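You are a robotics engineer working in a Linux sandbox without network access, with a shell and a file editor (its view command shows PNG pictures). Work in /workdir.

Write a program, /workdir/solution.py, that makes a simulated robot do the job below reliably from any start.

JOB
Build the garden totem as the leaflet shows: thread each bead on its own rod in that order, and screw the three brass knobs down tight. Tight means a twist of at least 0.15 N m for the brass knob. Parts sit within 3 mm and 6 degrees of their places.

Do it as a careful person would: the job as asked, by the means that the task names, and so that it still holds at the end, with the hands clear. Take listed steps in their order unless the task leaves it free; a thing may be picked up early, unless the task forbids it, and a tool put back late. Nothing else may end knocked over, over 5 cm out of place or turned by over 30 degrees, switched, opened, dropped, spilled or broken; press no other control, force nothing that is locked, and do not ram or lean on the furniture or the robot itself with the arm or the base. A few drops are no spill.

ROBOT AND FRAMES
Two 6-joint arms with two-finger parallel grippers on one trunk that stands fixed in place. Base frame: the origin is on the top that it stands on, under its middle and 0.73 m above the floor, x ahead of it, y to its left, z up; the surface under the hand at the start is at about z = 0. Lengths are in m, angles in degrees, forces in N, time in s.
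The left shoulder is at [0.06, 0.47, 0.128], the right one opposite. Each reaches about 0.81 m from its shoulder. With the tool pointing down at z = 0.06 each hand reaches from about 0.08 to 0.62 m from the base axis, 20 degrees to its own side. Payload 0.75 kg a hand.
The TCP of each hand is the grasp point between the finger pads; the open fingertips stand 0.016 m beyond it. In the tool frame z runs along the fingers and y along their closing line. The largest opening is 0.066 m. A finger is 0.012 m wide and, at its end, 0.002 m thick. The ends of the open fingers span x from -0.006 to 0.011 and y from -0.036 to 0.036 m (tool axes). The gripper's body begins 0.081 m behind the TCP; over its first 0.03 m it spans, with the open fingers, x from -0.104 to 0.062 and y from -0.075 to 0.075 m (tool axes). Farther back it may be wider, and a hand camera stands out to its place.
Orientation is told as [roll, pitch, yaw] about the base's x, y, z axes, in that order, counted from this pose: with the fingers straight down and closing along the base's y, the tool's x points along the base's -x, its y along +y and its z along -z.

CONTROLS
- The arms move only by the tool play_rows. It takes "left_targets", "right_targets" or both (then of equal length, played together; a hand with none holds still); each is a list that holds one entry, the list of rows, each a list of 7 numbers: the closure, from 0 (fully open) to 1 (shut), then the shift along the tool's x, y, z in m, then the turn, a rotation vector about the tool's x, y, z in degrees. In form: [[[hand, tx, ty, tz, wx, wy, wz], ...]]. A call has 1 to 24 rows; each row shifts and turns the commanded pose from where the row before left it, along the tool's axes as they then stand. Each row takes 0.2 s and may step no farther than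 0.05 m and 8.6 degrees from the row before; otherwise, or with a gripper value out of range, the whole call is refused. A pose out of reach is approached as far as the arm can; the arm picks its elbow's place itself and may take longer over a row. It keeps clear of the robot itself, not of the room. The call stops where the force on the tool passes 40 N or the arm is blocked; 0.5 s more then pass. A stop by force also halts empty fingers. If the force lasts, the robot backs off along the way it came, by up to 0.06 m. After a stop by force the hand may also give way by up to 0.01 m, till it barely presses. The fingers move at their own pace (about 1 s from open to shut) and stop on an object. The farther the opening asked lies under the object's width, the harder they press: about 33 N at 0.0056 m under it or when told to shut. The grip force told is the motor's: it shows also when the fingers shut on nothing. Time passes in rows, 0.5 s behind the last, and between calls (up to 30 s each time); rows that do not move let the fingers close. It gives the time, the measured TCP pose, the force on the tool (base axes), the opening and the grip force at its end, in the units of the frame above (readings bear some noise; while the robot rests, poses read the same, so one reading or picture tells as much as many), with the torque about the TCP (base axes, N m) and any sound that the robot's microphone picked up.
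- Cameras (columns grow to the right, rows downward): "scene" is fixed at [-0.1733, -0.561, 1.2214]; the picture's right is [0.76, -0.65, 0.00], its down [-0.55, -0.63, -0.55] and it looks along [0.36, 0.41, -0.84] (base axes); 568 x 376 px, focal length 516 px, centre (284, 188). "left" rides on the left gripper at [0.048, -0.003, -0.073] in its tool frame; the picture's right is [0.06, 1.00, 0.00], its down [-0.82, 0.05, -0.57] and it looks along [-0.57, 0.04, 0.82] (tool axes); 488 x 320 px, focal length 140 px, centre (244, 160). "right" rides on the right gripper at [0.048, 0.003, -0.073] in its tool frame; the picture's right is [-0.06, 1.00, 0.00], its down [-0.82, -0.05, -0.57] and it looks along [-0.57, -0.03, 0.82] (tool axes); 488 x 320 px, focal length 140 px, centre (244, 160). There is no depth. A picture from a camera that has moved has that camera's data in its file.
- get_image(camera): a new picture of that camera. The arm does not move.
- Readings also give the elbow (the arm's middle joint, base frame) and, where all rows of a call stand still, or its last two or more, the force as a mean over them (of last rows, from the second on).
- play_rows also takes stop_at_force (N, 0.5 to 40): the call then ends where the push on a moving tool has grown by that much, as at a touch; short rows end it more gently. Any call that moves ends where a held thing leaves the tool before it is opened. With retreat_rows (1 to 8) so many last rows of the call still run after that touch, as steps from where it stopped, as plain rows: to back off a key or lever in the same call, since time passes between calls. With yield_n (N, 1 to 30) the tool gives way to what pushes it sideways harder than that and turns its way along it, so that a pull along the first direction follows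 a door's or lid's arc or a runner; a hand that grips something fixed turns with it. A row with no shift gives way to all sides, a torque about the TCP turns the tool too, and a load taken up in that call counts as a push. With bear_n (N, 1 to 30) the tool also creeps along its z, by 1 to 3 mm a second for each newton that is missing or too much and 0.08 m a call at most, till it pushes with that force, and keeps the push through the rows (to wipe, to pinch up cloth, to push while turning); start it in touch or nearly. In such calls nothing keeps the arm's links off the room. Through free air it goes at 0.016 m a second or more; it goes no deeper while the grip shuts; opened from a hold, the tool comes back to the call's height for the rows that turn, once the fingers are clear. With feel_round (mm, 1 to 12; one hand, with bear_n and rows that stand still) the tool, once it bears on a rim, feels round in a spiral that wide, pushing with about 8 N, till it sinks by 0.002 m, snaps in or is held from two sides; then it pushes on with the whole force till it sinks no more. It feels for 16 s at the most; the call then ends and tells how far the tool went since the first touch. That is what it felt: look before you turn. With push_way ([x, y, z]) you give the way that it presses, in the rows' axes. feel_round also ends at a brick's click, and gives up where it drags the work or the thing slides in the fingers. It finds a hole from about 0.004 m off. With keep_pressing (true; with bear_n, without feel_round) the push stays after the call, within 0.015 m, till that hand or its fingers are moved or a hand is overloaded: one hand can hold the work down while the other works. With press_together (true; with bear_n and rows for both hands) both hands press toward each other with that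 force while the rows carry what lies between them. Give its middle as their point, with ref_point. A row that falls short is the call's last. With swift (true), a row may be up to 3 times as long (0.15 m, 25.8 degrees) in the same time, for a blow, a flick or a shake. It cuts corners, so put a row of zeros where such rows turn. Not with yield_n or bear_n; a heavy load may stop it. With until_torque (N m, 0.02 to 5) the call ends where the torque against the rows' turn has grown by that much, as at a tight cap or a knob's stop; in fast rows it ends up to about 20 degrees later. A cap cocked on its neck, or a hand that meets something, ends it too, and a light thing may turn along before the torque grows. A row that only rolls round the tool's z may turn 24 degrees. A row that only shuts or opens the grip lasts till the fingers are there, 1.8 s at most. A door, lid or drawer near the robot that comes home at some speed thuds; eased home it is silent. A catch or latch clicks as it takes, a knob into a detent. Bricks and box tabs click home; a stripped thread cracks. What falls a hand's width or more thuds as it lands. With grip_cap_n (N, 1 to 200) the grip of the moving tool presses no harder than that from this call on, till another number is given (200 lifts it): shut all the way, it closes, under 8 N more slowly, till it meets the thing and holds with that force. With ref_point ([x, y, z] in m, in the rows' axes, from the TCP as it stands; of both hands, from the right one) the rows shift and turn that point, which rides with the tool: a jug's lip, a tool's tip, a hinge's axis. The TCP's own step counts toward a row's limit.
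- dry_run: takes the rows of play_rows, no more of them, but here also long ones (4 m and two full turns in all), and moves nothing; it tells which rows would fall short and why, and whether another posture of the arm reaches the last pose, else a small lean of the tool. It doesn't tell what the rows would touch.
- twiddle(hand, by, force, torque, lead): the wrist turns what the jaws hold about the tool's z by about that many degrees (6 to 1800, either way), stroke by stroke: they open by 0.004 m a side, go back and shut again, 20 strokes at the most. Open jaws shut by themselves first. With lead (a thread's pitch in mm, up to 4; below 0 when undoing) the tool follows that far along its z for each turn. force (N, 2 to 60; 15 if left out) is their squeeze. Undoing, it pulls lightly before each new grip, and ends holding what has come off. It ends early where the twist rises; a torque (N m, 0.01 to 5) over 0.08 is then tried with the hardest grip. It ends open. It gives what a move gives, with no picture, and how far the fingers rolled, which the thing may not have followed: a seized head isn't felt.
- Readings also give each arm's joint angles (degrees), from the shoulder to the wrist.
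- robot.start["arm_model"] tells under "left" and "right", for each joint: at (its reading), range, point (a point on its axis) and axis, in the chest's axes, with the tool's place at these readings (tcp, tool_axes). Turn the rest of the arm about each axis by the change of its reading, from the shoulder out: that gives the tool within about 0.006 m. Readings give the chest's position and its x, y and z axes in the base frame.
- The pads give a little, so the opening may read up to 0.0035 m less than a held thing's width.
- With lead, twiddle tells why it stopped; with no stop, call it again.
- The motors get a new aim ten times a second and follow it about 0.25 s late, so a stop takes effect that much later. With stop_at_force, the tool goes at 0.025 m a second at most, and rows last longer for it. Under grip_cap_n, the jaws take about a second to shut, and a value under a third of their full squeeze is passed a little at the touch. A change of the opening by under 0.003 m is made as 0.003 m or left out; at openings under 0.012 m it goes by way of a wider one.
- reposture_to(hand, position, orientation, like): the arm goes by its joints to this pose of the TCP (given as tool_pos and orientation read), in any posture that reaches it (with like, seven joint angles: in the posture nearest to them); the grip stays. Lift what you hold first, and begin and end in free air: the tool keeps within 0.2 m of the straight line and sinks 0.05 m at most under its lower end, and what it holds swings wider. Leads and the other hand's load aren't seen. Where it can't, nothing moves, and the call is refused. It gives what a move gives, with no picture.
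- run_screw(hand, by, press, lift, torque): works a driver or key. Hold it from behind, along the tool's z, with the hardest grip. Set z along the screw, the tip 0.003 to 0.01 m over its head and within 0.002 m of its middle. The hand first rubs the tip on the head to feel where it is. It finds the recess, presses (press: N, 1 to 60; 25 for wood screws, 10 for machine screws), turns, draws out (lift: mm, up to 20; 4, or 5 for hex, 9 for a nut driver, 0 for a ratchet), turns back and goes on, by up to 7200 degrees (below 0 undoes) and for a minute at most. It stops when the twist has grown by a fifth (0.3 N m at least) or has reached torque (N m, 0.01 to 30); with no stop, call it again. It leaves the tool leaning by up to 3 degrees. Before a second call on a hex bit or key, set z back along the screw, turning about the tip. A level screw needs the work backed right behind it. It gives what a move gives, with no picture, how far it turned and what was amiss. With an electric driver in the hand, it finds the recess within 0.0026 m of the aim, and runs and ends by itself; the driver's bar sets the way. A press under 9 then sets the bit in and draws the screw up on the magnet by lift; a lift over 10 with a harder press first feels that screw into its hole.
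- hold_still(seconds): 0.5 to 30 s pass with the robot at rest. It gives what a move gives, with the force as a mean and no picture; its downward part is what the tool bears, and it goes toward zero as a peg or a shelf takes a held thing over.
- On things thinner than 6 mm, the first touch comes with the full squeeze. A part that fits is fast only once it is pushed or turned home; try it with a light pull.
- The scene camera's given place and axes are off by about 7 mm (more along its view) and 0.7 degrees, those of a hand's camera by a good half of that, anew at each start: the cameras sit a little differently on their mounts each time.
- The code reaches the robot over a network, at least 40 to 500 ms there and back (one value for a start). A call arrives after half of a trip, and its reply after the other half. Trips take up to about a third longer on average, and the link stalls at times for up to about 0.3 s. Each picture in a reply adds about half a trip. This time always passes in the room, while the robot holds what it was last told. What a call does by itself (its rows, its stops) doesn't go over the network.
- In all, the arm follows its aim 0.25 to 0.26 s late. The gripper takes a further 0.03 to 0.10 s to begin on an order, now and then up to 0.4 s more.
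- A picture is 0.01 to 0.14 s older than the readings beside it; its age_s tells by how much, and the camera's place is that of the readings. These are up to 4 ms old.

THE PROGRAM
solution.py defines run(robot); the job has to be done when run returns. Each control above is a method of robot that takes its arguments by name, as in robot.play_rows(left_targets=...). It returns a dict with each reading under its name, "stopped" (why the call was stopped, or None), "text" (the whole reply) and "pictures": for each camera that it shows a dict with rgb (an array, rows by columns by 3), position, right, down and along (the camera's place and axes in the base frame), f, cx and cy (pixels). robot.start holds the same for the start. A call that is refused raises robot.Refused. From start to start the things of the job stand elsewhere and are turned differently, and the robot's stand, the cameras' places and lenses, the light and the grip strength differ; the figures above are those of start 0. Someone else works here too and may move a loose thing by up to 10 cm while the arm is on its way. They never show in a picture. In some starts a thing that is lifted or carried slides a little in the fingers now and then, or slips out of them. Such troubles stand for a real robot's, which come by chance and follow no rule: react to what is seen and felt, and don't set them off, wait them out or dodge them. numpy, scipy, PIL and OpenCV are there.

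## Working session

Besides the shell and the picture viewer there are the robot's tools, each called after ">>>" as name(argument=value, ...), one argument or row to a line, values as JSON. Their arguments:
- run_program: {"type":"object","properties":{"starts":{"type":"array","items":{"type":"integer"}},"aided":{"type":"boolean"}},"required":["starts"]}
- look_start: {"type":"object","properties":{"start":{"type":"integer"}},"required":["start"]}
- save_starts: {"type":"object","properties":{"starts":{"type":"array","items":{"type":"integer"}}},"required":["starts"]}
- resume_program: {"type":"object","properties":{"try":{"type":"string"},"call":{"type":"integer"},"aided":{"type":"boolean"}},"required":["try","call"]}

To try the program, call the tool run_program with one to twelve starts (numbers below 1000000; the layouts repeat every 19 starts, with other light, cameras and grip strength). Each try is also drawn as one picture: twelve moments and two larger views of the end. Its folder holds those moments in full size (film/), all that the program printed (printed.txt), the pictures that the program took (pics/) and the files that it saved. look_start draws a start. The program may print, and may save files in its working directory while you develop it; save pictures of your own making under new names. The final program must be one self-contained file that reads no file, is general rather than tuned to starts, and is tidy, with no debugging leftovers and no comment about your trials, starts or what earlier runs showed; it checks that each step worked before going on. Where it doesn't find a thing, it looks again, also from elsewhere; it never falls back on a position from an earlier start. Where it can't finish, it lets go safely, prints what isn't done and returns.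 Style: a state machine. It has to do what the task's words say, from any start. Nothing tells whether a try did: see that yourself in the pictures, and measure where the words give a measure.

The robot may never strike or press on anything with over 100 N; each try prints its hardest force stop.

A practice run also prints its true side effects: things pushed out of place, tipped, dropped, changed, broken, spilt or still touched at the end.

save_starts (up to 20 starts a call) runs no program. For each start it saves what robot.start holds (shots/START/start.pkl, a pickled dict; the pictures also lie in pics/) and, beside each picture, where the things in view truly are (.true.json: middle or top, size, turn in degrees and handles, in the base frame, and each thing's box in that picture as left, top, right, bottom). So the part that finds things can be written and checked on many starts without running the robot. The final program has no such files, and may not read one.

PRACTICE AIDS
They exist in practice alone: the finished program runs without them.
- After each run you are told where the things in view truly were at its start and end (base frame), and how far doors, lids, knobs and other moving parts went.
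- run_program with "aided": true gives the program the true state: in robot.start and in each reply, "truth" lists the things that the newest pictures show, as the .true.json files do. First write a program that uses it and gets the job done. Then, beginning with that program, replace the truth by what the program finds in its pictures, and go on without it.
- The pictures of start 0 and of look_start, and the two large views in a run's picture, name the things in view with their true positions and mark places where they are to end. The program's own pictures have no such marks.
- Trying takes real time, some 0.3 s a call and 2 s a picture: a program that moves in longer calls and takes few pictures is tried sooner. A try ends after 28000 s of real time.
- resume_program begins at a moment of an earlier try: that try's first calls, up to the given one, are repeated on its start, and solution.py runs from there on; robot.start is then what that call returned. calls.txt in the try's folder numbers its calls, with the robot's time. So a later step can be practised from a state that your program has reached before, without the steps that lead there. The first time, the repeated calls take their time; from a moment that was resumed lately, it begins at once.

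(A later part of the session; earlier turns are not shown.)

```bash
cd /workdir && cat src/p1_geometry.py src/p5_plan.py
```

```text
"""Build the garden totem: thread sixteen beads on three rods and screw three knobs down tight.

The hand cameras survey the table and calibrate both arms on what they see. A state machine then
takes the parts one by one in the leaflet's order: look, grasp, check, thread or screw, check.
Lengths are in metres and angles in radians, unless a name says degrees.
"""
from collections import Counter
from copy import copy
from dataclasses import dataclass
from itertools import product

import cv2
import numpy as np
from scipy.spatial.transform import Rotation

DEG = np.pi / 180
UP = np.array([0.0, 0.0, 1.0])

# ---------------------------------------------------------------------------------------------
# The kit
# ---------------------------------------------------------------------------------------------

# The leaflet's rods from left to right as seen from the label, each from the bottom up.
LEAFLET = (
    ("green disc", "white round", "brown tapered", "blue disc", "yellow barrel"),
    ("blue barrel", "yellow disc", "green round", "white tapered", "brown disc", "blue round"),
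    ("brown round", "white disc", "blue tapered", "green barrel", "yellow tapered"),
)
RODS = range(len(LEAFLET))
KNOB = "brass knob"
BEADS = [kind for stack in LEAFLET for kind in stack]

BOARD_SIZE = np.array([0.28, 0.76, 0.012])
BASE_SIZE = np.array([0.0886, 0.2288, 0.0295])    # the label lies along the base's -x edge
SHEET_SIZE, SHEET_LEAN = np.array([0.297, 0.42, 0]), 30 * DEG
ROD_PLACES = (0.08, 0.0, -0.08)               # along the base's y
ROD_RADIUS = 0.0028
THREAD = 0.010                                # a rod's length above its last bead


def circle(radius, height, count=32):
    angle = np.arange(count) * 2 * np.pi / count
    return np.stack([radius * np.cos(angle), radius * np.sin(angle), np.full(count, height)], 1)


class Shape:
    """A convex solid of revolution about z, given by (radius, height) corners in millimetres.

    The last corner is the rim of its flat face; hole is the rim of the hole in that face.
    """

    def __init__(self, corners, hole, symmetric=True):
        corners = np.array(corners) / 1000
        self.symmetric, self.face, self.hole = symmetric, corners[-1], np.array(hole) / 1000
        self.corners = np.r_[corners, corners * [1, -1]] if symmetric else corners
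        self.points = np.concatenate([circle(*corner) for corner in self.corners])
        self.radius, self.half = self.corners.max(0)

    def extent(self, cosine):
        """How far the solid reaches in a direction that has this cosine to its axis."""
        return (self.corners @ [np.sqrt(np.maximum(0.0, 1 - cosine ** 2)), cosine]).max(0)


SHAPES = {
    "disc": Shape([(26, 3.8), (12.1, 8.5)], (3.45, 6.5)),
    "round": Shape([(17.3, 5), (9.2, 14)], (3.45, 12)),
    "tapered": Shape([(21.5, 3.1), (9.1, 11.4)], (3.45, 9.4)),
    "barrel": Shape([(15, 5), (13.6, 13)], (3.45, 11)),
    "knob": Shape([(2, 11), (5.5, 10.1), (9, 7.9), (11.4, 5.2), (12.5, 2.5), (12.4, -11)], (4.2, -11),
                  symmetric=False),
}


def shape_of(kind):
    return SHAPES[kind.split()[1]]


def stack_height(kinds):
    return sum(2 * shape_of(kind).half for kind in kinds)


# ---------------------------------------------------------------------------------------------
# Rotations and the arms' kinematics (all of it works on stacks of poses as well)
# ---------------------------------------------------------------------------------------------

SIDES = {"left": 1, "right": -1}
SHOULDERS = {side: np.array([0.06, 0.47 * sign, 0.128]) for side, sign in SIDES.items()}
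UPPER_ARM, FOREARM, HAND, ELBOW_OFFSET = 0.3059, 0.3, 0.1998, 11.22 * DEG
TOOL_DOWN = np.diag([-1.0, 1.0, -1.0])


def unit(vector):
    return vector / (np.linalg.norm(vector, axis=-1, keepdims=True) + 1e-12)


def angle_between(a, b):
    return np.arccos(np.clip(np.sum(unit(a) * unit(b), axis=-1), -1, 1))


def turn(axis, angle):
    """Rotation about axis 0 (x), 1 (y) or 2 (z)."""
    i, j = (axis + 1) % 3, (axis + 2) % 3
    matrix = np.zeros(np.shape(angle) + (3, 3))
    matrix[..., axis, axis] = 1
    matrix[..., i, i] = matrix[..., j, j] = np.cos(angle)
    matrix[..., j, i] = np.sin(angle)
    matrix[..., i, j] = -matrix[..., j, i]
    return matrix


def rotation(vector):
    return cv2.Rodrigues(np.asarray(vector, float))[0]


def rotation_vector(matrix):
    return Rotation.from_matrix(matrix).as_rotvec()


def swing(start, end):
    """The shortest rotation that takes one direction to another."""
    return rotation(unit(np.cross(start, end) + [1e-9, 0, 0]) * angle_between(start, end))


def hand_pose(azimuth, lean, roll=0.0):
    """Fingers down, leaning towards the azimuth; a positive lean has the camera underneath."""
    return turn(2, azimuth) @ turn(1, np.pi - lean) @ turn(2, roll)


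def forward(side, joints):
    """TCP position and tool axes at these joint angles."""
    q = np.moveaxis(np.asarray(joints), -1, 0)
    waist = turn(2, q[0])
    forearm = waist @ turn(1, q[1] + q[2])
    axes = forearm @ turn(2, q[3]) @ turn(1, q[4]) @ turn(2, q[5])
    upper = waist @ turn(1, q[1] + ELBOW_OFFSET)
    links = UPPER_ARM * upper[..., 2] + FOREARM * forearm[..., 2] + HAND * axes[..., 2]
    return SHOULDERS[side] + links, axes


def inverse(side, position, axes, least_bend=3 * DEG):
    """Elbow-up joint angles for a pose; out of reach, the elbow comes out with the least bend."""
    x, y, z = np.moveaxis(position - HAND * axes[..., 2] - SHOULDERS[side], -1, 0)
    cosine = (x * x + y * y + z * z - UPPER_ARM ** 2 - FOREARM ** 2) / (2 * UPPER_ARM * FOREARM)
    bend = np.arccos(np.clip(cosine, -1, np.cos(least_bend)))
    waist = np.arctan2(y, x)
    upper = np.arctan2(np.hypot(x, y), z) - np.arctan2(FOREARM * np.sin(bend),
                                                       UPPER_ARM + FOREARM * np.cos(bend))
    wrist = np.swapaxes(turn(2, waist) @ turn(1, upper + bend), -1, -2) @ axes
    return np.stack([waist, upper - ELBOW_OFFSET, bend + ELBOW_OFFSET,
                     np.arctan2(wrist[..., 1, 2], wrist[..., 0, 2]),
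                     np.arccos(np.clip(wrist[..., 2, 2], -1, 1)),
                     np.arctan2(wrist[..., 2, 1], -wrist[..., 2, 0])], -1)


def joint_twists(side, joints):
    """Columns that tell how each joint moves the hand: shift at the origin, then turn."""
    q = joints
    waist = turn(2, q[0])
    forearm = waist @ turn(1, q[1] + q[2])
    hand = forearm @ turn(2, q[3]) @ turn(1, q[4])
    elbow = SHOULDERS[side] + UPPER_ARM * (waist @ turn(1, q[1] + ELBOW_OFFSET))[:, 2]
    wrist = elbow + FOREARM * forearm[:, 2]
    axes = np.array([UP, waist[:, 1], waist[:, 1], forearm[:, 2], hand[:, 1], hand[:, 2]])
    points = np.array([SHOULDERS[side]] * 2 + [elbow] + [wrist] * 3)
    return np.r_[np.cross(points, axes).T, axes.T]


# ---------------------------------------------------------------------------------------------
# Planning poses and ways
# ---------------------------------------------------------------------------------------------

JOINT_RANGE = np.array([[-75.3, -95, 20, -120, 20, -165], [75.3, 66, 144, 120, 123.5, 165]]) * DEG
WRIST_RANGE = 260 * DEG                       # of the wrist's bend and roll together
AZIMUTHS = np.arange(24)[:, None] * 15 * DEG
HOVER = 0.004                                 # a part's height over a rod before it goes on
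BACK_OFF = 0.06                               # how far from a grasp the hand stops to look

# Poses of the left hand, which the right hand mirrors: x, y, z, and azimuth and lean in degrees.
PARKED = (0.26, 0.45, 0.26, 0, 0)
TOUR = ((0.22, 0.30, 0.23, 0, 0), (0.39, 0.30, 0.23, 0, 0), (0.40, 0.12, 0.26, 0, 8),
        (0.26, 0.10, 0.26, 0, 0), (0.24, 0.14, 0.26, 35, 25), (0.28, 0.22, 0.23, 70, 35),
        (0.38, 0.18, 0.25, 105, 25), (0.40, 0.04, 0.26, 50, 20), (0.32, 0.30, 0.16, 60, 10),
        (0.22, 0.33, 0.14, -50, 10))

# Boxes round the hand, in millimetres along the tool's axes: from x, |y|, z, to x, |y|, z, and the
# room that each has to keep. For the fingers, y counts from the pad.
FINGER_BOXES = np.array([[-4, 0, 10, 10, 4, 16, 1], [-8, 0, 0, 13, 8, 10, 2],
                         [-14, 0, -16, 16, 15, 0, 4], [-25, 0, -45, 21, 30, -16, 5],
                         [-30, 0, -80, 22, 38, -45, 5]]) / 1000
BODY_BOXES = np.array([[-37, 0, -105, 37, 40, -80, 6], [-37, 40, -105, 37, 78, -75, 7],
                       [37, 0, -115, 68, 25, -62, 7], [-122, 0, -145, 40, 35, -92, 8],
                       [-45, 0, -245, 45, 45, -145, 10]]) / 1000


def station(side, x, y, z, azimuth, lean):
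    sign = SIDES[side]
    return inverse(side, np.array([x, sign * y, z]), hand_pose(-sign * azimuth * DEG, lean * DEG))


def hand_boxes(gap, load=None):
    boxes = np.r_[FINGER_BOXES + np.array([0, 1, 0, 0, 1, 0, 0]) * gap / 2, BODY_BOXES]
    if load is None:
        return boxes
    low, high = (load.position + sign * load.shape.extent(sign * load.axis) for sign in (-1, 1))
    return np.r_[boxes, [[low[0], 0, low[2], *high, 0.002]]]


def box_corners(boxes):
    picks = np.array(list(product((0, 3), (1, 4), (2, 5))))
    return np.concatenate([boxes[:, picks], boxes[:, picks] * [1, -1, 1]], 1)


def backwards(axes):
    """The direction from which the hand comes to a grasp: between its own axis and the vertical."""
    return unit(UP - axes[..., 2])


def upright(load):
    """Hand axes that stand a held part upright, one for each azimuth."""
    return turn(2, AZIMUTHS[:, 0]) @ swing(TOOL_DOWN @ load.axis, UP) @ TOOL_DOWN


@dataclass
class Plan:
    """A pose for one hand, with a part that it holds or is to hold at a point in the room."""
    cost: float
    side: str = None
    axes: np.ndarray = None
    point: np.ndarray = None
    load: Part = None
    gap: float = None         # the opening for which there is room
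    on_rod: bool = False

    def __bool__(self):
        return bool(np.isfinite(self.cost))

    def joints(self, point):
        return inverse(self.side, point - self.axes @ self.load.position, self.axes, 8 * DEG)

    @property
    def way_out(self):
        return BACK_OFF * backwards(self.axes)


def cheapest(plans):
    return min(plans, key=lambda plan: plan.cost, default=Plan(np.inf))


class Planner:
    """Chooses poses and ways that the arms reach and that keep clear of all in the scene.

    In a tight place, slack gives up that much of the room that is otherwise kept.
    """

    def __init__(self, scene, arms, slack=0.0):
        self.scene, self.arms, self.base, self.slack = scene, arms, scene.base, slack
        self.tips = np.array([self.base.tip(rod) for rod in RODS])
        balls = [(*point, ROD_RADIUS) for rod in RODS
                 for point in np.linspace(self.base.top(rod), self.tips[rod] - ROD_RADIUS * UP, 14)]
        for part in scene.loose + self.base.parts:
            ring = max(part.shape.radius - part.shape.half, 0.003)
            balls += [(*point, part.shape.half)
                      for point in part.world(circle(ring, 0, int(ring / 0.0016) + 2))]
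        self.balls = np.array(balls)

    def opening(self, part, spare):
        return min(WIDEST, 2 * part.shape.radius + max(spare - 2 * self.slack, 0.008))

    def headroom(self, points):
        """How far points are from the table and the slabs, the leaflet and the robot's stands."""
        x, y, z = np.moveaxis(points, -1, 0)
        up, across, off = np.moveaxis(self.scene.leaflet.local(points), -1, 0)
        sheet = np.maximum.reduce([off, abs(across) - SHEET_SIZE[1] / 2, up - SHEET_SIZE[0]])
        beside = abs(y - self.scene.board.position[1]) - BOARD_SIZE[1] / 2
        shoulder = np.hypot(x - SHOULDERS["left"][0], abs(y) - SHOULDERS["left"][1])
        return np.minimum.reduce([
            z, self.scene.board.distance(points), self.base.distance(points), sheet - 0.004,
            np.maximum(0.13 - beside, z - 0.06), np.hypot(x, y) - 0.06,
            np.maximum(shoulder - 0.07, z - 0.2)])

    def tip_room(self, positions, axes, gap):
        corners = box_corners(hand_boxes(gap)[:1])[0]
        return self.headroom(positions[..., None, :] + corners @ np.swapaxes(axes, -1, -2)).min(-1)

    def room(self, side, joints, gap, load=None):
        """For each pose, the spare room round each piece of the hand and round the forearm."""
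        positions, axes = forward(side, joints)
        boxes = hand_boxes(gap, load)
        corners = positions[:, None] + box_corners(boxes).reshape(-1, 3) @ np.swapaxes(axes, 1, 2)
        fixed = self.headroom(corners).reshape(len(joints), len(boxes), 16).min(2)

        local = (self.balls[:, :3] - positions[:, None]) @ axes
        local[..., 1] = abs(local[..., 1])
        pose, ball = np.nonzero((abs(local - [-0.03, 0, -0.09]) < [0.125, 0.11, 0.16]).all(2))
        near = local[pose, ball, None]
        outside = np.maximum(np.maximum(boxes[:, :3] - near, near - boxes[:, 3:6]), 0)
        loose = np.full(fixed.shape, 0.06)
        np.minimum.at(loose, pose, np.linalg.norm(outside, axis=2) - self.balls[ball, 3:])

        wrists = positions - HAND * axes[..., 2]
        along = (turn(2, joints[:, 0]) @ turn(1, joints[:, 1] + joints[:, 2]))[..., 2]
        apart = np.linspace(wrists, wrists - FOREARM * along, 11)[:, :, None] - self.tips
        apart[..., 2] = np.maximum(apart[..., 2], 0)
        rods = np.linalg.norm(apart, axis=3).min((0, 2)) - 0.055
        return np.c_[fixed - boxes[:, 6], loose - boxes[:, 6], rods] + self.slack

    def strain(self, side, joints):
        """A cost that grows towards the ends of the joints' ranges and is infinite beyond them."""
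        q, elbow = joints - self.arms[side].calibration.joints.value, joints[..., 2]
        inside = ((q > JOINT_RANGE[0]) & (q < JOINT_RANGE[1])).all(-1)
        inside &= (q[..., 4] + abs(q[..., 5]) < WRIST_RANGE) & (elbow > JOINT_RANGE[0, 2])
        cost = 0.5 * np.exp((JOINT_RANGE[0, 2] - elbow) / (10 * DEG))
        return np.where(inside, cost + 0.03 * q[..., 5] ** 2 + 0.1 * q[..., 3] ** 2, np.inf)

    def assess(self, side, positions, axes, way_out, gap, cost, load=None, most=120):
        """Add the costs of poses, and of the way out of them, to what they cost so far."""
        stops = [inverse(side, positions + share * way_out, axes) for share in (0, 0.5, 1)]
        cost = cost + np.maximum(self.strain(side, stops[0]), self.strain(side, stops[2]))
        order = np.argsort(cost)[:np.isfinite(cost).sum()]
        for first in range(0, len(order), most):
            batch = order[first:first + most]
            if cost[batch[0]] > cost[order[:first]].min(initial=np.inf) + 1:
                cost[order[first:]] = np.inf
                break
            for joints in stops if np.any(way_out) else stops[:1]:
                room = self.room(side, joints[batch], gap, load)
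                crowding = 0.15 * np.exp(-np.maximum(room, 0) / 0.004).sum(1)
                cost[batch] += np.where(room.min(1, initial=1) < 0, np.inf, crowding)
                batch = batch[np.isfinite(cost[batch])]
        return cost

    def route(self, arm, goal):
        """The corners of a short and clear way to these joint angles."""
        side, legs = arm.side, {}

        def lifts(joints):
            position, axes = forward(side, joints)
            low, high = (position + UP * max(level - position[2], 0.02) for level in (0.13, 0.25))
            inward = high + 0.2 * (SHOULDERS[side] - position) * [1, 1, 0] + 0.02 * UP
            return list(inverse(side, np.array([low, high, inward]), axes, 15 * DEG))

        def leg(a, b):
            if (a, b) not in legs:
                steps = step_count(side, nodes[a], nodes[b], 0.015, 7 * DEG)
                path = np.linspace(nodes[a], nodes[b], int(steps) + 2)
                room = self.room(side, path, arm.gap, arm.load).min(1)
                cost = 0.15 + 0.02 * steps + np.exp(-room / 0.004)[1:-1].sum()
                legs[a, b] = cost if room.min() > min(ends.min(), 0) - 0.002 else np.inf
            return legs[a, b]

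        nodes = [arm.joints, *lifts(arm.joints), goal, *lifts(goal), station(side, *PARKED)]
        ends = self.room(side, np.array([arm.joints, goal]), arm.gap, arm.load)
        usable = np.isfinite(self.strain(side, np.array(nodes)))
        ways = ([], [1], [2], [1, 2], [3], [1, 3])
        best, best_cost = None, np.inf
        for hub, out, back in product(([], [8]), ways, ways):
            vias = out + hub + [via + 4 for via in back[::-1]]
            cost = 0 if usable[vias].all() else np.inf
            for a, b in zip([0] + vias, vias + [4]):
                cost += leg(a, b) if cost + 0.15 + len(hub) < best_cost else np.inf
            if cost < best_cost:
                best, best_cost = vias + [4], cost
        if best is None:
            raise Interrupted("there is no clear way")
        return [nodes[k] for k in best]

    def viewpoint(self, arm, points, near, taken=(), steep=1.0):
        """Joint angles for a close picture of the first point that shows the others as well.

        The camera keeps away from the views already taken, and the pose keeps to the joint angles
        near; steep says how much it is to look from above.
        """
        poses = hand_pose(AZIMUTHS, np.array([-12, 0, 15, 30]) * DEG).reshape(-1, 3, 3)
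        spots = np.array(list(product((-70, -35, 0, 35), (-50, 0, 50), (40, 65, 110)))) / 1000
        positions = points[0] - (spots @ np.swapaxes(poses, 1, 2)).reshape(-1, 3)
        axes, view = np.repeat(poses, len(spots), 0), arm.last_view()
        seen = view.sees(view.from_tool((points - positions[:, None]) @ axes), view.bare, 0)
        sight = positions + axes @ arm.calibration.camera_position - points[0]
        cost = (4 * (1 - seen.mean(1)) + np.linalg.norm(sight, axis=1) / 0.07
                + steep * angle_between(sight, UP)
                + 0.6 * np.linalg.norm(inverse(arm.side, positions, axes) - near, axis=1))
        for other in taken:
            cost += 3 * np.exp(-angle_between(sight, other.position - points[0]) / 0.5)
        cost[~seen[:, 0] | (positions[:, 2] < 0.06)] = np.inf
        cost = self.assess(arm.side, positions, axes, 0.0, arm.gap + 0.01, cost, arm.load)
        if not np.isfinite(cost.min()):
            raise Interrupted("there is no place to look from")
        return inverse(arm.side, positions[cost.argmin()], axes[cost.argmin()])

    def screwing_strain(self, side, tip, margin=0.0):
        """The strain of holding a knob upright over a rod's tip, or a margin beside it."""
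        points = tip + circle(margin, HOVER + 0.02, 8)
        return self.strain(side, inverse(side, points, hand_pose(-SIDES[side], 0))).max()

    def screwing_side(self, rod):
        side = min(SIDES, key=lambda side: self.screwing_strain(side, self.tips[rod]))
        return side if np.isfinite(self.screwing_strain(side, self.tips[rod])) else None

    def mounting(self, side, load, rod):
        """The best pose in which to let a held part go on its rod."""
        slant, half, top = angle_between(load.axis, -UP), load.shape.half, self.base.top(rod)
        if load.kind == KNOB:
            true = slant < 6 * DEG and abs(load.position[0]) < 0.003
            falls, allowed = np.array([THREAD]), true and side == self.screwing_side(rod)
        else:
            highest = max(np.linalg.norm(self.tips[rod] - top) - 0.02, 0.003)
            falls = np.minimum([0.003, 0.018, 0.03, 0.04, 0.05, 0.057, 0.064], highest)
            allowed = slant < 38 * DEG
        if not allowed:
            return Plan(np.inf)
        axes = np.tile(self.base.level @ upright(load), (len(falls), 1, 1))
        falls = np.repeat(falls, len(AZIMUTHS))
        points = top + np.outer(falls + half, self.base.axes[:, 2])
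        positions, gap = points - axes @ load.position, self.opening(load, 0.009)
        detour = np.linalg.norm(inverse(side, positions, axes) - self.arms[side].joints, axis=1)
        cost = self.assess(side, positions, axes, self.tips[rod] + (HOVER + half) * UP - points, gap,
                           (falls / 0.06) ** 2 + (slant / (25 * DEG)) ** 2 + 0.15 * detour)
        return Plan(cost.min(), side, axes[cost.argmin()], points[cost.argmin()], load, gap, True)

    def spots(self, shape, side, rod):
        """Free places on the board in this arm's reach, and how badly each suits the rod's arm."""
        board, balls = self.scene.board, self.balls
        points = grid(np.arange(0.14, 0.52, 0.02), np.arange(-0.4, 0.41, 0.02), board.position[2])
        points = points.reshape(-1, 3)
        free = (np.linalg.norm(points[:, None, :2] - balls[:, :2], axis=2) - balls[:, 3]).min(1)
        free = np.minimum(free, -self.base.inside(points) - 0.02) - shape.radius
        reach, next_reach = (np.linalg.norm((points - SHOULDERS[arm])[:, :2], axis=1)
                             for arm in (side, self.screwing_side(rod) or side))
        cost = (2 * np.exp(-free / 0.02) + 9 * ramp(next_reach, 0.52, 0.62)
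                + ramp(reach, 0.45, 0.7) + ramp(-reach, -0.32, -0.2))
        cost[(np.minimum(free, board.inside(points) - shape.radius) < 0.012) | (reach > 0.68)] = np.inf
        best = np.argsort(cost)[:60:2]
        return points[best], cost[best]

    def relay(self, side, load, rod):
        """The best pose in which to stand a held part on the board, for a new grasp."""
        spots, spot_costs = self.spots(load.shape, side, rod)
        standing, gap = upright(load), self.opening(load, 0.01)
        slant = angle_between(load.axis, -UP)
        tilts = np.unique(np.minimum(np.array([0, 10, 20, 30, 50, 80, 180]) * DEG, slant))
        eases = np.outer(tilts, unit(np.cross(standing[..., 2], -UP))).reshape(-1, 3)
        axes = Rotation.from_rotvec(eases).as_matrix() @ np.tile(standing, (len(tilts), 1, 1))
        axes = axes[axes[:, 2, 2] < -np.cos(55 * DEG)]
        tops = axes @ load.axis
        tilts = angle_between(tops, UP)
        towards = unit((SHOULDERS[side] - spots) * [1, 1, 0]) @ unit(tops * [1, 1, 0]).T
        cost = spot_costs[:, None] + np.where(tilts < 31 * DEG, tilts / (15 * DEG), 4.5 - towards)
        points = (spots[:, None] + np.outer(load.shape.extent(-tops[:, 2]), UP)).reshape(-1, 3)
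        axes = np.tile(axes, (len(spots), 1, 1))
        clear = self.tip_room(points - axes @ load.position, axes, gap)
        points[:, 2] += np.maximum(0.0025 - clear, 0.0005)
        cost = self.assess(side, points - axes @ load.position, axes, BACK_OFF * backwards(axes),
                           gap, cost.ravel() + 3)
        return Plan(cost.min(), side, axes[cost.argmin()], points[cost.argmin()], load, gap)

    def delivery(self, side, load, rod):
        return self.mounting(side, load, rod) or self.relay(side, load, rod)

    def grasps(self, side, part):
        """One hand's best grasp for each way in which the part may come to lie in it."""
        top = part.axis * (-1 if part.shape.symmetric and part.axis[2] < 0 else 1)
        poses = hand_pose(AZIMUTHS, np.arange(-140, 141, 7) * DEG).reshape(-1, 3, 3)
        axes = turn(2, np.arctan2(top[1], top[0])) @ turn(1, angle_between(top, UP)) @ poses
        axes = np.r_[axes, poses] if part.tilt > 8 * DEG else axes
        axes = axes[axes[:, 2, 2] < -np.cos(52 * DEG)]
        tops = top @ axes
        tops *= np.where(part.shape.symmetric & (tops[:, 2:] > 0), -1, 1)

        offsets = np.outer(np.linspace(0.004, 0.0135, 11), UP)
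        offsets = offsets[5:] if part.kind == KNOB else offsets + [0.003, 0, 0]
        gap, places = self.opening(part, 0.018), part.position - offsets @ np.swapaxes(axes, 1, 2)
        clear = np.minimum(*(self.tip_room(places, axes[:, None], width)
                             for width in (gap, 2 * part.shape.radius)))
        clear = clear + self.slack > min(part.shape.half / 4, 0.003)
        offsets = offsets[clear.argmax(1)]
        cost = (np.where(clear.any(1), 0, np.inf) + 0.7 * ramp(offsets[:, 2], 0.009, 0.0135)
                + 6 * abs(tops[:, 1]) + abs(axes[:, 2, 1]) + 0.8 * angle_between(tops, -UP)
                + 0.3 * (1 + axes[:, 2, 2]))
        positions = part.position - (axes @ offsets[..., None])[..., 0]
        cost = self.assess(side, positions, axes, BACK_OFF * backwards(axes), gap, cost, most=400)
        best = {}
        for k in np.argsort(cost)[:np.isfinite(cost).sum()]:
            best.setdefault(tuple((tops[k] * 9).round()), k)
        return [Plan(cost[k], side, axes[k], part.position, Part(part.kind, offsets[k], tops[k]), gap)
                for k in best.values()]

    def grasp(self, part, rod, shunned=()):
        """The grasp that gets a part best to its rod; it differs from shunned ones if it can."""
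        plans = [plan for side in SIDES for plan in self.grasps(side, part)]
        for plan, other in product(plans, shunned):
            plan.cost += 2 * np.exp(-np.linalg.norm(plan.axes - other.axes) / 0.4
                                    - np.linalg.norm(plan.point - other.point) / 0.03)
        best = Plan(np.inf)
        for plan in sorted(plans, key=lambda plan: plan.cost)[:18]:
            if plan.cost < best.cost:
                plan.cost += self.delivery(plan.side, plan.load, rod).cost
                best = cheapest([best, plan])
        return best

    def pull(self):
        """A grip on a rod, and the least pull on it that brings all rods within upright reach."""
        base, load = self.base, Part(KNOB, [0.003, 0, 0.005])
        loose = self.balls[base.inside(self.balls[:, :3]) < 0]
        axes = hand_pose(AZIMUTHS, np.array([25, 35, 43, 50]) * DEG).reshape(-1, 3, 3)
        for length, rod, azimuth in product(np.arange(0.01, 0.13, 0.01), (0, 2), AZIMUTHS[:, 0]):
            pull, lever = length * turn(2, azimuth)[:, 0], base.on_rod(rod, 0) - base.position
            moved, point = base.dragged(rod, pull), base.top(rod) + 0.022 * UP
            if (unit(pull) @ unit(lever) < -0.1 or point[2] > self.tips[rod, 2] - 0.015
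                    or (moved.inside(loose[:, :3]) > -loose[:, 3] - 0.004).any()
                    or not all(any(np.isfinite(self.screwing_strain(side, moved.tip(k), 0.008))
                                   for side in SIDES) for k in RODS)):
                continue
            positions, plans = point - axes @ load.position, []
            for side in SIDES:
                cost = self.assess(side, positions, axes, BACK_OFF * backwards(axes), 0.024,
                                   self.strain(side, inverse(side, positions + 1.2 * pull, axes)))
                plans.append(Plan(cost.min(), side, axes[cost.argmin()], point, load, 0.024))
            if cheapest(plans):
                return cheapest(plans), rod, pull
        raise Interrupted("the base cannot be pulled within reach")
```

```bash
cd /workdir && cat src/p2_vision.py
```

```text
# ---------------------------------------------------------------------------------------------
# Pictures, and fitting known solids to the edges in them
# ---------------------------------------------------------------------------------------------

def ramp(value, low, high):
    return np.clip((value - low) / (high - low), 0, 1)


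# How well a colour suits a material, from its log redness, yellowness and lightness against wood.
MATERIALS = {
    "green": lambda r, y, light: ramp(-r, 0.12, 0.3) * ramp(0.6 * y - r, 0.1, 0.3),
    "blue": lambda r, y, light: ramp(-y, 0.28, 0.5),
    "brown": lambda r, y, light: ramp(r - 0.5 * y, 0.05, 0.15) * ramp(r, 0, 0.1),
    "yellow": lambda r, y, light: ramp(y, 0.15, 0.4),
    "brass": lambda r, y, light: ramp(y, 0.12, 0.35),
    "white": lambda r, y, light: (ramp(-r - y, 0.08, 0.2) * ramp(light, -0.7, -0.3)
                                  * ramp(-np.hypot(r, y), -0.42, -0.3)),
    "wood": lambda r, y, light: ramp(r + y, -0.17, -0.07) * ramp(-np.hypot(r, y), -0.22, -0.12),
    "slate": lambda r, y, light: (ramp(-r - y, 0.1, 0.25) * ramp(-light, -0.1, 0.15)
                                  * ramp(-np.hypot(r, y), -0.5, -0.38)),
    "dark": lambda r, y, light: ramp(-light, 0.2, 1.1),
    "shade": lambda r, y, light: -2 * light,
}

# Two edges of a finger that meet its tip, as the hand camera sees them; y counts from the pad.
FINGER_EDGES = np.array([[0.0150, 0.0139, -0.015], [0.0084, 0.0007, 0.016],
                         [-0.0016, 0.0006, 0.016], [-0.0141, 0.0035, -0.025]])
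FINGER_ROOT = np.array([[0.019, 0.025, -0.036], [0.019, 0.09, -0.04], [0.02, 0.09, -0.07],
                        [-0.028, 0.005, -0.07]])


class Unknown:
    """Six numbers that a fit may change; each is held to zero by its spread."""

    def __init__(self, spread):
        self.loosen(spread)

    def loosen(self, spread):
        self.spread, self.value = np.array(spread, float), np.zeros(6)

    def shift(self, step):
        self.value = self.value + step


class Calibration:
    """How one arm's joints and its camera differ from what the readings say."""

    def __init__(self, side, picture, position, axes):
        self.side = side
        self.camera_position = (picture["position"] - position) @ axes
        self.camera_axes = axes.T @ picture_axes(picture)
        self.joints = Unknown(np.array([0.9, 0.6, 0.7, 2.3, 1.5, 2.3]) * DEG)
        self.mount = Unknown([0.004] * 3 + [0.4 * DEG] * 3)
        self.wood = np.log([150.0, 129.0, 104.0])


def picture_axes(picture):
    return np.stack([picture["right"], picture["down"], picture["along"]], 1)


class View:
    """A hand camera's picture, placed by the arm's calibration."""

    def __init__(self, calibration, picture, gap, load=None):
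        self.calibration, self.gap, self.load = calibration, gap, load
        self.rgb = picture["rgb"].astype(np.float32)
        self.size = np.array(self.rgb.shape[1::-1])
        self.focal, self.centre = picture["f"], np.array([picture["cx"], picture["cy"]]) - 0.5
        axes = picture_axes(picture) @ calibration.camera_axes.T
        position = picture["position"] - axes @ calibration.camera_position
        self.reading = inverse(calibration.side, position, axes)
        self.play = Unknown([0.03 * DEG] * 6)
        self.place()

    def place(self):
        calibration, mount = self.calibration, self.calibration.mount.value
        self.joints = self.reading + calibration.joints.value + self.play.value
        self.tool_position, self.tool_axes = forward(calibration.side, self.joints)
        self.position = self.tool_position + self.tool_axes @ (calibration.camera_position
                                                               + mount[:3])
        self.axes = self.tool_axes @ rotation(mount[3:]) @ calibration.camera_axes
        self.bare = self.cover()

    def project(self, points):
        local = (points - self.position) @ self.axes
        depth = local[..., 2]
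        return self.centre + self.focal * local[..., :2] / np.maximum(depth, 1e-3)[..., None], depth

    def rays(self, pixels):
        flat = (pixels - self.centre) / self.focal
        return flat @ self.axes[:, :2].T + self.axes[:, 2]

    def on_level(self, pixels, height):
        rays = self.rays(pixels)
        return self.position + rays * (height - self.position[2]) / np.minimum(rays[..., 2:], -0.05)

    def sample(self, pixels):
        return cv2.remap(self.rgb, pixels.astype(np.float32), None, cv2.INTER_LINEAR,
                         borderMode=cv2.BORDER_REPLICATE)

    def tint(self, colours):
        red, green, blue = np.moveaxis(np.log(colours + 4) - self.calibration.wood, -1, 0)
        return red - green, green - blue, (red + green + blue) / 3

    def from_tool(self, points):
        return self.tool_position + points @ self.tool_axes.T

    def finger(self, points, sign):
        return self.from_tool((points + [0, self.gap / 2, 0]) * [1, sign, 1])

    def cover(self, bodies=(), fingers=True):
        """For each pixel, the height of the highest solid in it: what is lower is hidden there."""
        solids = [(contour.level, contour.points) for body in bodies
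                  for contour in body.contours(self) if contour.solid]
        if fingers:
            solids += [(np.inf, self.finger(np.r_[FINGER_EDGES, FINGER_ROOT], sign))
                       for sign in (1, -1)]
        if fingers and self.load:
            solids.append((np.inf, self.from_tool(self.load.world(self.load.shape.points))))
        cover = np.full(self.rgb.shape[:2], -1, np.float32)
        for level, points in sorted(solids, key=lambda solid: solid[0]):
            pixels, depth = self.project(points)
            if np.sum(depth > 0.01) >= 3:
                hull = cv2.convexHull(pixels[depth > 0.01].round().astype(np.int32))
                cv2.fillConvexPoly(cover, hull, float(level))
                cv2.polylines(cover, [hull], True, float(level), 7 if level == np.inf else 3)
        cover[:2] = cover[-16:] = cover[:, :2] = cover[:, -2:] = np.inf
        return cover

    def behind(self, bodies):
        """A copy of this view in which these bodies hide what is lower than they are."""
        view = copy(self)
        view.bare = self.cover(bodies)
        return view

    def sees(self, points, cover, level):
        pixels, depth = self.project(points)
        cells = np.clip(pixels.round(), 0, self.size - 1).astype(int)
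        return (depth > 0.02) & (cover[cells[..., 1], cells[..., 0]] <= level + 0.004)


@dataclass
class Contour:
    """An edge to look for: the outline of some points, with the materials on its two sides."""
    points: np.ndarray
    level: float
    inside: str = None
    outside: str = None
    trust: float = 0.0        # what an edge counts for that has other colours beside it
    solid: bool = False
    closed: bool = True


class Body(Unknown):
    """A rigid thing; a fit shifts and turns it along the axes of its frame."""
    held, frame = False, np.eye(3)

    def __init__(self, position, axes=np.eye(3), spread=np.zeros(6)):
        super().__init__(spread)
        self.position, self.axes = np.array(position, float), axes

    def shift(self, step):
        super().shift(step)
        self.position = self.position + self.frame @ step[:3]
        self.axes = rotation(self.frame @ step[3:]) @ self.axes

    def world(self, points):
        return self.position + points @ self.axes.T

    def local(self, points):
        return (points - self.position) @ self.axes


class Part(Body):
    """A bead or a knob."""

    def __init__(self, kind, position, axis=UP, spread=np.zeros(6)):
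        super().__init__(position, swing(UP, axis), spread)
        self.kind, self.colour, self.shape = kind, kind.split()[0], shape_of(kind)

    @property
    def axis(self):
        return self.axes[:, 2]

    @property
    def tilt(self):
        return np.arccos(np.clip(abs(self.axis[2]) if self.shape.symmetric else self.axis[2], -1, 1))

    def contours(self, view):
        level, shape = 1.0 if self.held else self.position[2], self.shape
        trust = 0.35 if self.colour == "white" or "barrel" in self.kind or self.held else 0.0
        found = [Contour(self.world(shape.points), level, self.colour, None, trust, solid=True)]
        eye = self.local(view.position)
        end = [1, np.sign(eye[2]) if shape.symmetric else 1]
        radius, height = shape.face * end
        facing = np.sign(height) * unit(eye - height * UP)[2]
        if shape.symmetric and facing > (0.15 if self.held else 0.35):
            found.append(Contour(self.world(circle(radius, height)), level, None, self.colour, trust))
        elif facing > 0.1 and np.hypot(*eye[:2]) > 2 * radius:
            near_half = circle(radius, height)[9:24] @ turn(2, np.arctan2(-eye[1], -eye[0])).T
            found.append(Contour(self.world(near_half), level, trust=0.5, closed=False))
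        if facing > (0.5 if shape.symmetric else 0.2):
            found.append(Contour(self.world(circle(*shape.hole * end)), level,
                                 "dark" if shape.symmetric else "shade"))
        return found


def box_points(size):
    """Points along the edges of a box's top and bottom, with the origin in the middle of its top."""
    run = np.linspace(-0.5, 0.5, 12)
    ring = [(u, v) for w in run for u, v in ((w, 0.5), (w, -0.5), (0.5, w), (-0.5, w))]
    return np.array([(u, v, drop) for u, v in ring for drop in (0, -1)]) * size


class Slab(Body):
    """A flat box of the size SIZE, placed by the middle of its top."""
    SIZE = None

    def inside(self, points):
        """How far inside its edge these points lie, seen from above."""
        x, y, _ = np.moveaxis(abs(self.local(points)), -1, 0)
        return np.minimum(self.SIZE[0] / 2 - x, self.SIZE[1] / 2 - y)

    def distance(self, points):
        return np.maximum(-self.inside(points), points[..., 2] - self.position[2])

    def ground(self, points):
        return np.where(self.inside(points) > 0, self.position[2], 0.0)


class Board(Slab):
    SIZE, POINTS = BOARD_SIZE, box_points(BOARD_SIZE)

    def contours(self, view):
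        return [Contour(self.world(self.POINTS), 0.0, "wood")]


class Leaflet(Body):
    """The sheet on its stand: x runs up it from the middle of its foot, z points off its face."""
    PANEL = box_points([0.072, 0.174, 0]) + [0.042, -0.106, 0]
    SHEET = box_points(SHEET_SIZE) + [SHEET_SIZE[0] / 2, 0, 0]

    def contours(self, view):
        return [Contour(self.world(self.PANEL), 0.0, "dark"),
                Contour(self.world(self.SHEET), 0.0, trust=0.3)]


class Base(Slab):
    """The totem's base with its rods; stacks holds the kinds that each rod bears."""
    SIZE, POINTS = BASE_SIZE, box_points(BASE_SIZE)

    def __init__(self, position, axes, stacks):
        super().__init__(position, axes, [0.05, 0.05, 0.001, 0.4 * DEG, 0.4 * DEG, 0.1])
        self.stacks = [list(stack) for stack in stacks]

    def on_rod(self, rod, height):
        return self.world(np.array([0, ROD_PLACES[rod], height]))

    def tip(self, rod):
        return self.on_rod(rod, stack_height(LEAFLET[rod]) + THREAD)

    def top(self, rod):
        return self.on_rod(rod, stack_height(self.stacks[rod]))

    def threaded(self, rod):
        """The parts on a rod, each where it sits when it is home."""
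        stack = self.stacks[rod]
        return [Part(kind, self.on_rod(rod, stack_height(stack[:k]) + shape_of(kind).half))
                for k, kind in enumerate(stack)]

    @property
    def parts(self):
        return [part for rod in RODS for part in self.threaded(rod)]

    def levelled(self):
        """A copy that stands level on the board."""
        return Base(np.r_[self.position[:2], BOARD_SIZE[2] + BASE_SIZE[2]],
                    self.level.T @ self.axes, self.stacks)

    @property
    def level(self):
        """The small rotation that takes the vertical to the rods' direction."""
        return swing(UP, self.axes[:, 2])

    def dragged(self, rod, pull):
        """The base as it would stand after a pull on a rod, which it follows like a trailer."""
        moved = self.levelled()
        for step in [pull / 5] * 5:
            pivot = moved.on_rod(rod, 0)
            lever = pivot - moved.position
            moved.axes = turn(2, np.cross(lever, step)[2] / (lever @ lever + 0.065 ** 2)) @ moved.axes
            moved.position = moved.position + pivot + step - moved.on_rod(rod, 0)
        return moved

    def contours(self, view):
        top = Contour(self.world(self.POINTS[::2]), self.position[2], "slate", "wood", solid=True)
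        rods = [Rod(self, rod) for rod in RODS if KNOB not in self.stacks[rod]]
        return [top] + [contour for body in rods + self.parts for contour in body.contours(view)]


class Rod(Body):
    """The bare end of a rod, placed by its tip."""

    def __init__(self, base, rod, spread=np.zeros(6)):
        super().__init__(base.tip(rod), base.axes, spread)
        self.length = np.linalg.norm(base.tip(rod) - base.top(rod))

    def contours(self, view):
        ends = np.r_[circle(ROD_RADIUS, 0, 12), circle(ROD_RADIUS, -self.length, 12)]
        return [Contour(self.world(ends), self.position[2], trust=0.5, solid=True)]


class Fingers(Body):
    """The open fingers: they ride with the camera, so they show how it is mounted."""
    held = True

    def contours(self, view):
        return [Contour(view.finger(FINGER_EDGES, sign)[::-sign], 0.0, "dark", closed=False)
                for sign in (1, -1)]


@dataclass
class Edges:
    """What was found along a contour, point by point."""
    points: np.ndarray
    normals: np.ndarray     # in the picture, outwards
    offsets: np.ndarray     # how many pixels farther out the edge lies
    clarity: np.ndarray     # from 0 to 1
    lengths: np.ndarray     # how much of the contour each point stands for


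def trace(view, contour, cover, reach):
    """Search across a contour for its edge, by up to reach pixels; None if it is out of sight."""
    pixels, depth = view.project(contour.points)
    order = np.flatnonzero(depth > 0.02)
    if len(order) < 3:
        return None
    if contour.closed:
        hull = cv2.convexHull(pixels[order].astype(np.float32), returnPoints=False)[:, 0]
        order = order[np.r_[hull, hull[0]]]
    steps = np.diff(pixels[order], axis=0)
    arc = np.r_[0, np.cumsum(np.hypot(*steps.T) + 1e-9)]
    spacing = np.clip(arc[-1] / 40, 1.2, 5)
    marks = np.arange(0.5, arc[-1], spacing)
    edge = np.searchsorted(arc, marks) - 1
    share = ((marks - arc[edge]) / np.diff(arc)[edge])[:, None]
    points = contour.points[order[edge]] * (1 - share) + contour.points[order[edge + 1]] * share
    seen = view.sees(points, cover, contour.level)
    if seen.sum() < 5:
        return None
    points, normals = points[seen], unit(steps[edge[seen], ::-1] * [1, -1])
    pixels, depth = view.project(points)

    offsets = np.arange(-2 * reach - 4, 2 * reach + 5) / 2
    colours = view.sample(pixels[:, None] + offsets[:, None] * normals[:, None])
    inner, outer = colours[:, 2:-6] + colours[:, 3:-5], colours[:, 5:-3] + colours[:, 6:-2]
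    contrast = np.linalg.norm(outer - inner, axis=2) / ((outer + inner).mean(2) + 120)
    gate, tint = np.full(contrast.shape, contour.trust), view.tint(colours)
    for material, sign in ((contour.inside, 1), (contour.outside, -1)):
        if material:
            suits = MATERIALS[material](*tint)
            suits = (suits[:, :-2] + suits[:, 1:-1] + suits[:, 2:]) / 3
            gate = np.clip(sign * (suits[:, :-6] - suits[:, 6:]), gate, 1)
    offsets, rows = offsets[4:-4], np.arange(len(points))
    merit = np.sqrt(contrast) * gate * np.exp(-0.5 * (offsets / reach) ** 2)
    best = np.clip(merit.argmax(1), 1, len(offsets) - 2)
    for _ in range(2):
        best = np.clip(best - 1 + np.argmax([contrast[rows, best + k] for k in (-1, 0, 1)], 0),
                       1, len(offsets) - 2)
    before, peak, after = (contrast[rows, best + k] for k in (-1, 0, 1))
    bend = np.minimum(before - 2 * peak + after, -1e-6)
    found = offsets[best] + np.clip((before - after) / (4 * bend), -0.5, 0.5)
    clarity = gate[rows, best] * ramp(peak, 0.01, 0.08)
    return Edges(points, normals, found, clarity, spacing * depth / view.focal)


def trace_body(view, body, cover, reach):
    traces = [trace(view, contour, cover, reach) for contour in body.contours(view)]
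    columns = zip(*(vars(edges).values() for edges in traces if edges))
    return Edges(*map(np.concatenate, columns)) if any(traces) else None


def wrenches(view, edges):
    """How many pixels each point moves along its normal per shift and turn about the origin."""
    local = (edges.points - view.position) @ view.axes
    depth = local[:, 2:]
    slope = np.c_[edges.normals, -np.sum(edges.normals * local[:, :2] / depth, 1)]
    push = (slope * view.focal / depth) @ view.axes.T
    return np.c_[push, np.cross(edges.points, push)]


def twists(centre, axes):
    """Columns for shifts along these axes and turns about them, through the centre."""
    return np.block([[axes, np.cross(centre, axes.T).T], [np.zeros((3, 3)), axes]])


def adjust(bodies, views, reaches, others=(), calibrate=False):
    """Move the bodies, and with calibrate the cameras, till their contours lie on the edges."""
    held = any(body.held for body in bodies)
    unknowns = [body for body in bodies if body.spread.any()]
    if calibrate:
        calibrations = list(dict.fromkeys(view.calibration for view in views))
        unknowns += [u for c in calibrations for u in (c.joints, c.mount)]
        unknowns += [view.play for view in views]
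    slots = {unknown: np.arange(6) + 6 * k for k, unknown in enumerate(unknowns)}
    stiffness = np.concatenate([np.maximum(u.spread, 1e-6) ** -2.0 for u in unknowns])
    covers = [{False: view.cover(others) if others else view.bare,
               True: view.cover(fingers=False) if held else None} for view in views]
    for reach in reaches:
        terms = []
        for (view, cover), body in product(zip(views, covers), bodies):
            edges = trace_body(view, body, cover[body.held], reach)
            if not edges:
                continue
            motions = {body: twists(body.position, body.frame)} if body in slots else {}
            if calibrate:
                motions[view.calibration.mount] = -twists(view.position, view.tool_axes)
            if calibrate and not body.held:
                joints = -joint_twists(view.calibration.side, view.joints)
                motions[view.calibration.joints] = motions[view.play] = joints
            terms.append((edges, np.concatenate([slots[unknown] for unknown in motions]),
                          wrenches(view, edges) @ np.hstack(list(motions.values()))))
        pull = -stiffness * np.concatenate([unknown.value for unknown in unknowns])
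        step = np.zeros(len(pull))
        for scale in (reach, reach / 2, reach / 4):
            matrix, vector = np.diag(stiffness), pull.copy()
            for edges, columns, jacobian in terms:
                miss = (edges.offsets - jacobian @ step[columns]) / max(scale, 0.5)
                weighted = jacobian.T * (2 * edges.clarity / (1 + miss ** 2))
                matrix[np.ix_(columns, columns)] += weighted @ jacobian
                vector[columns] += weighted @ edges.offsets
            step = np.linalg.solve(matrix, vector)
        for unknown, slot in slots.items():
            unknown.shift(step[slot])
        for view in views if calibrate else ():
            view.place()


def evidence(body, views, others=()):
    """How much of a body's contours lies on clear edges, and how much is in sight, per view."""
    total = np.zeros(2)
    for view in views:
        cover = view.cover(others, fingers=not body.held) if others or body.held else view.bare
        edges = trace_body(view, body, cover, 2)
        if edges:
            on_edge = edges.clarity * np.exp(-(edges.offsets / 1.1) ** 2)
            total += edges.lengths @ on_edge, edges.lengths.sum()
    return total / max(len(views), 1)


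def merit(body, views):
    """The length of contour that speaks for a body, less a toll on all that should show."""
    confirmed, in_sight = evidence(body, views)
    return confirmed - 0.2 * in_sight


def agreement(body, views, others=()):
    """The share, from 0 to 1, of a body's visible contours that lies on clear edges."""
    confirmed, in_sight = evidence(body, views, others)
    return confirmed / max(in_sight, 1e-6)
```

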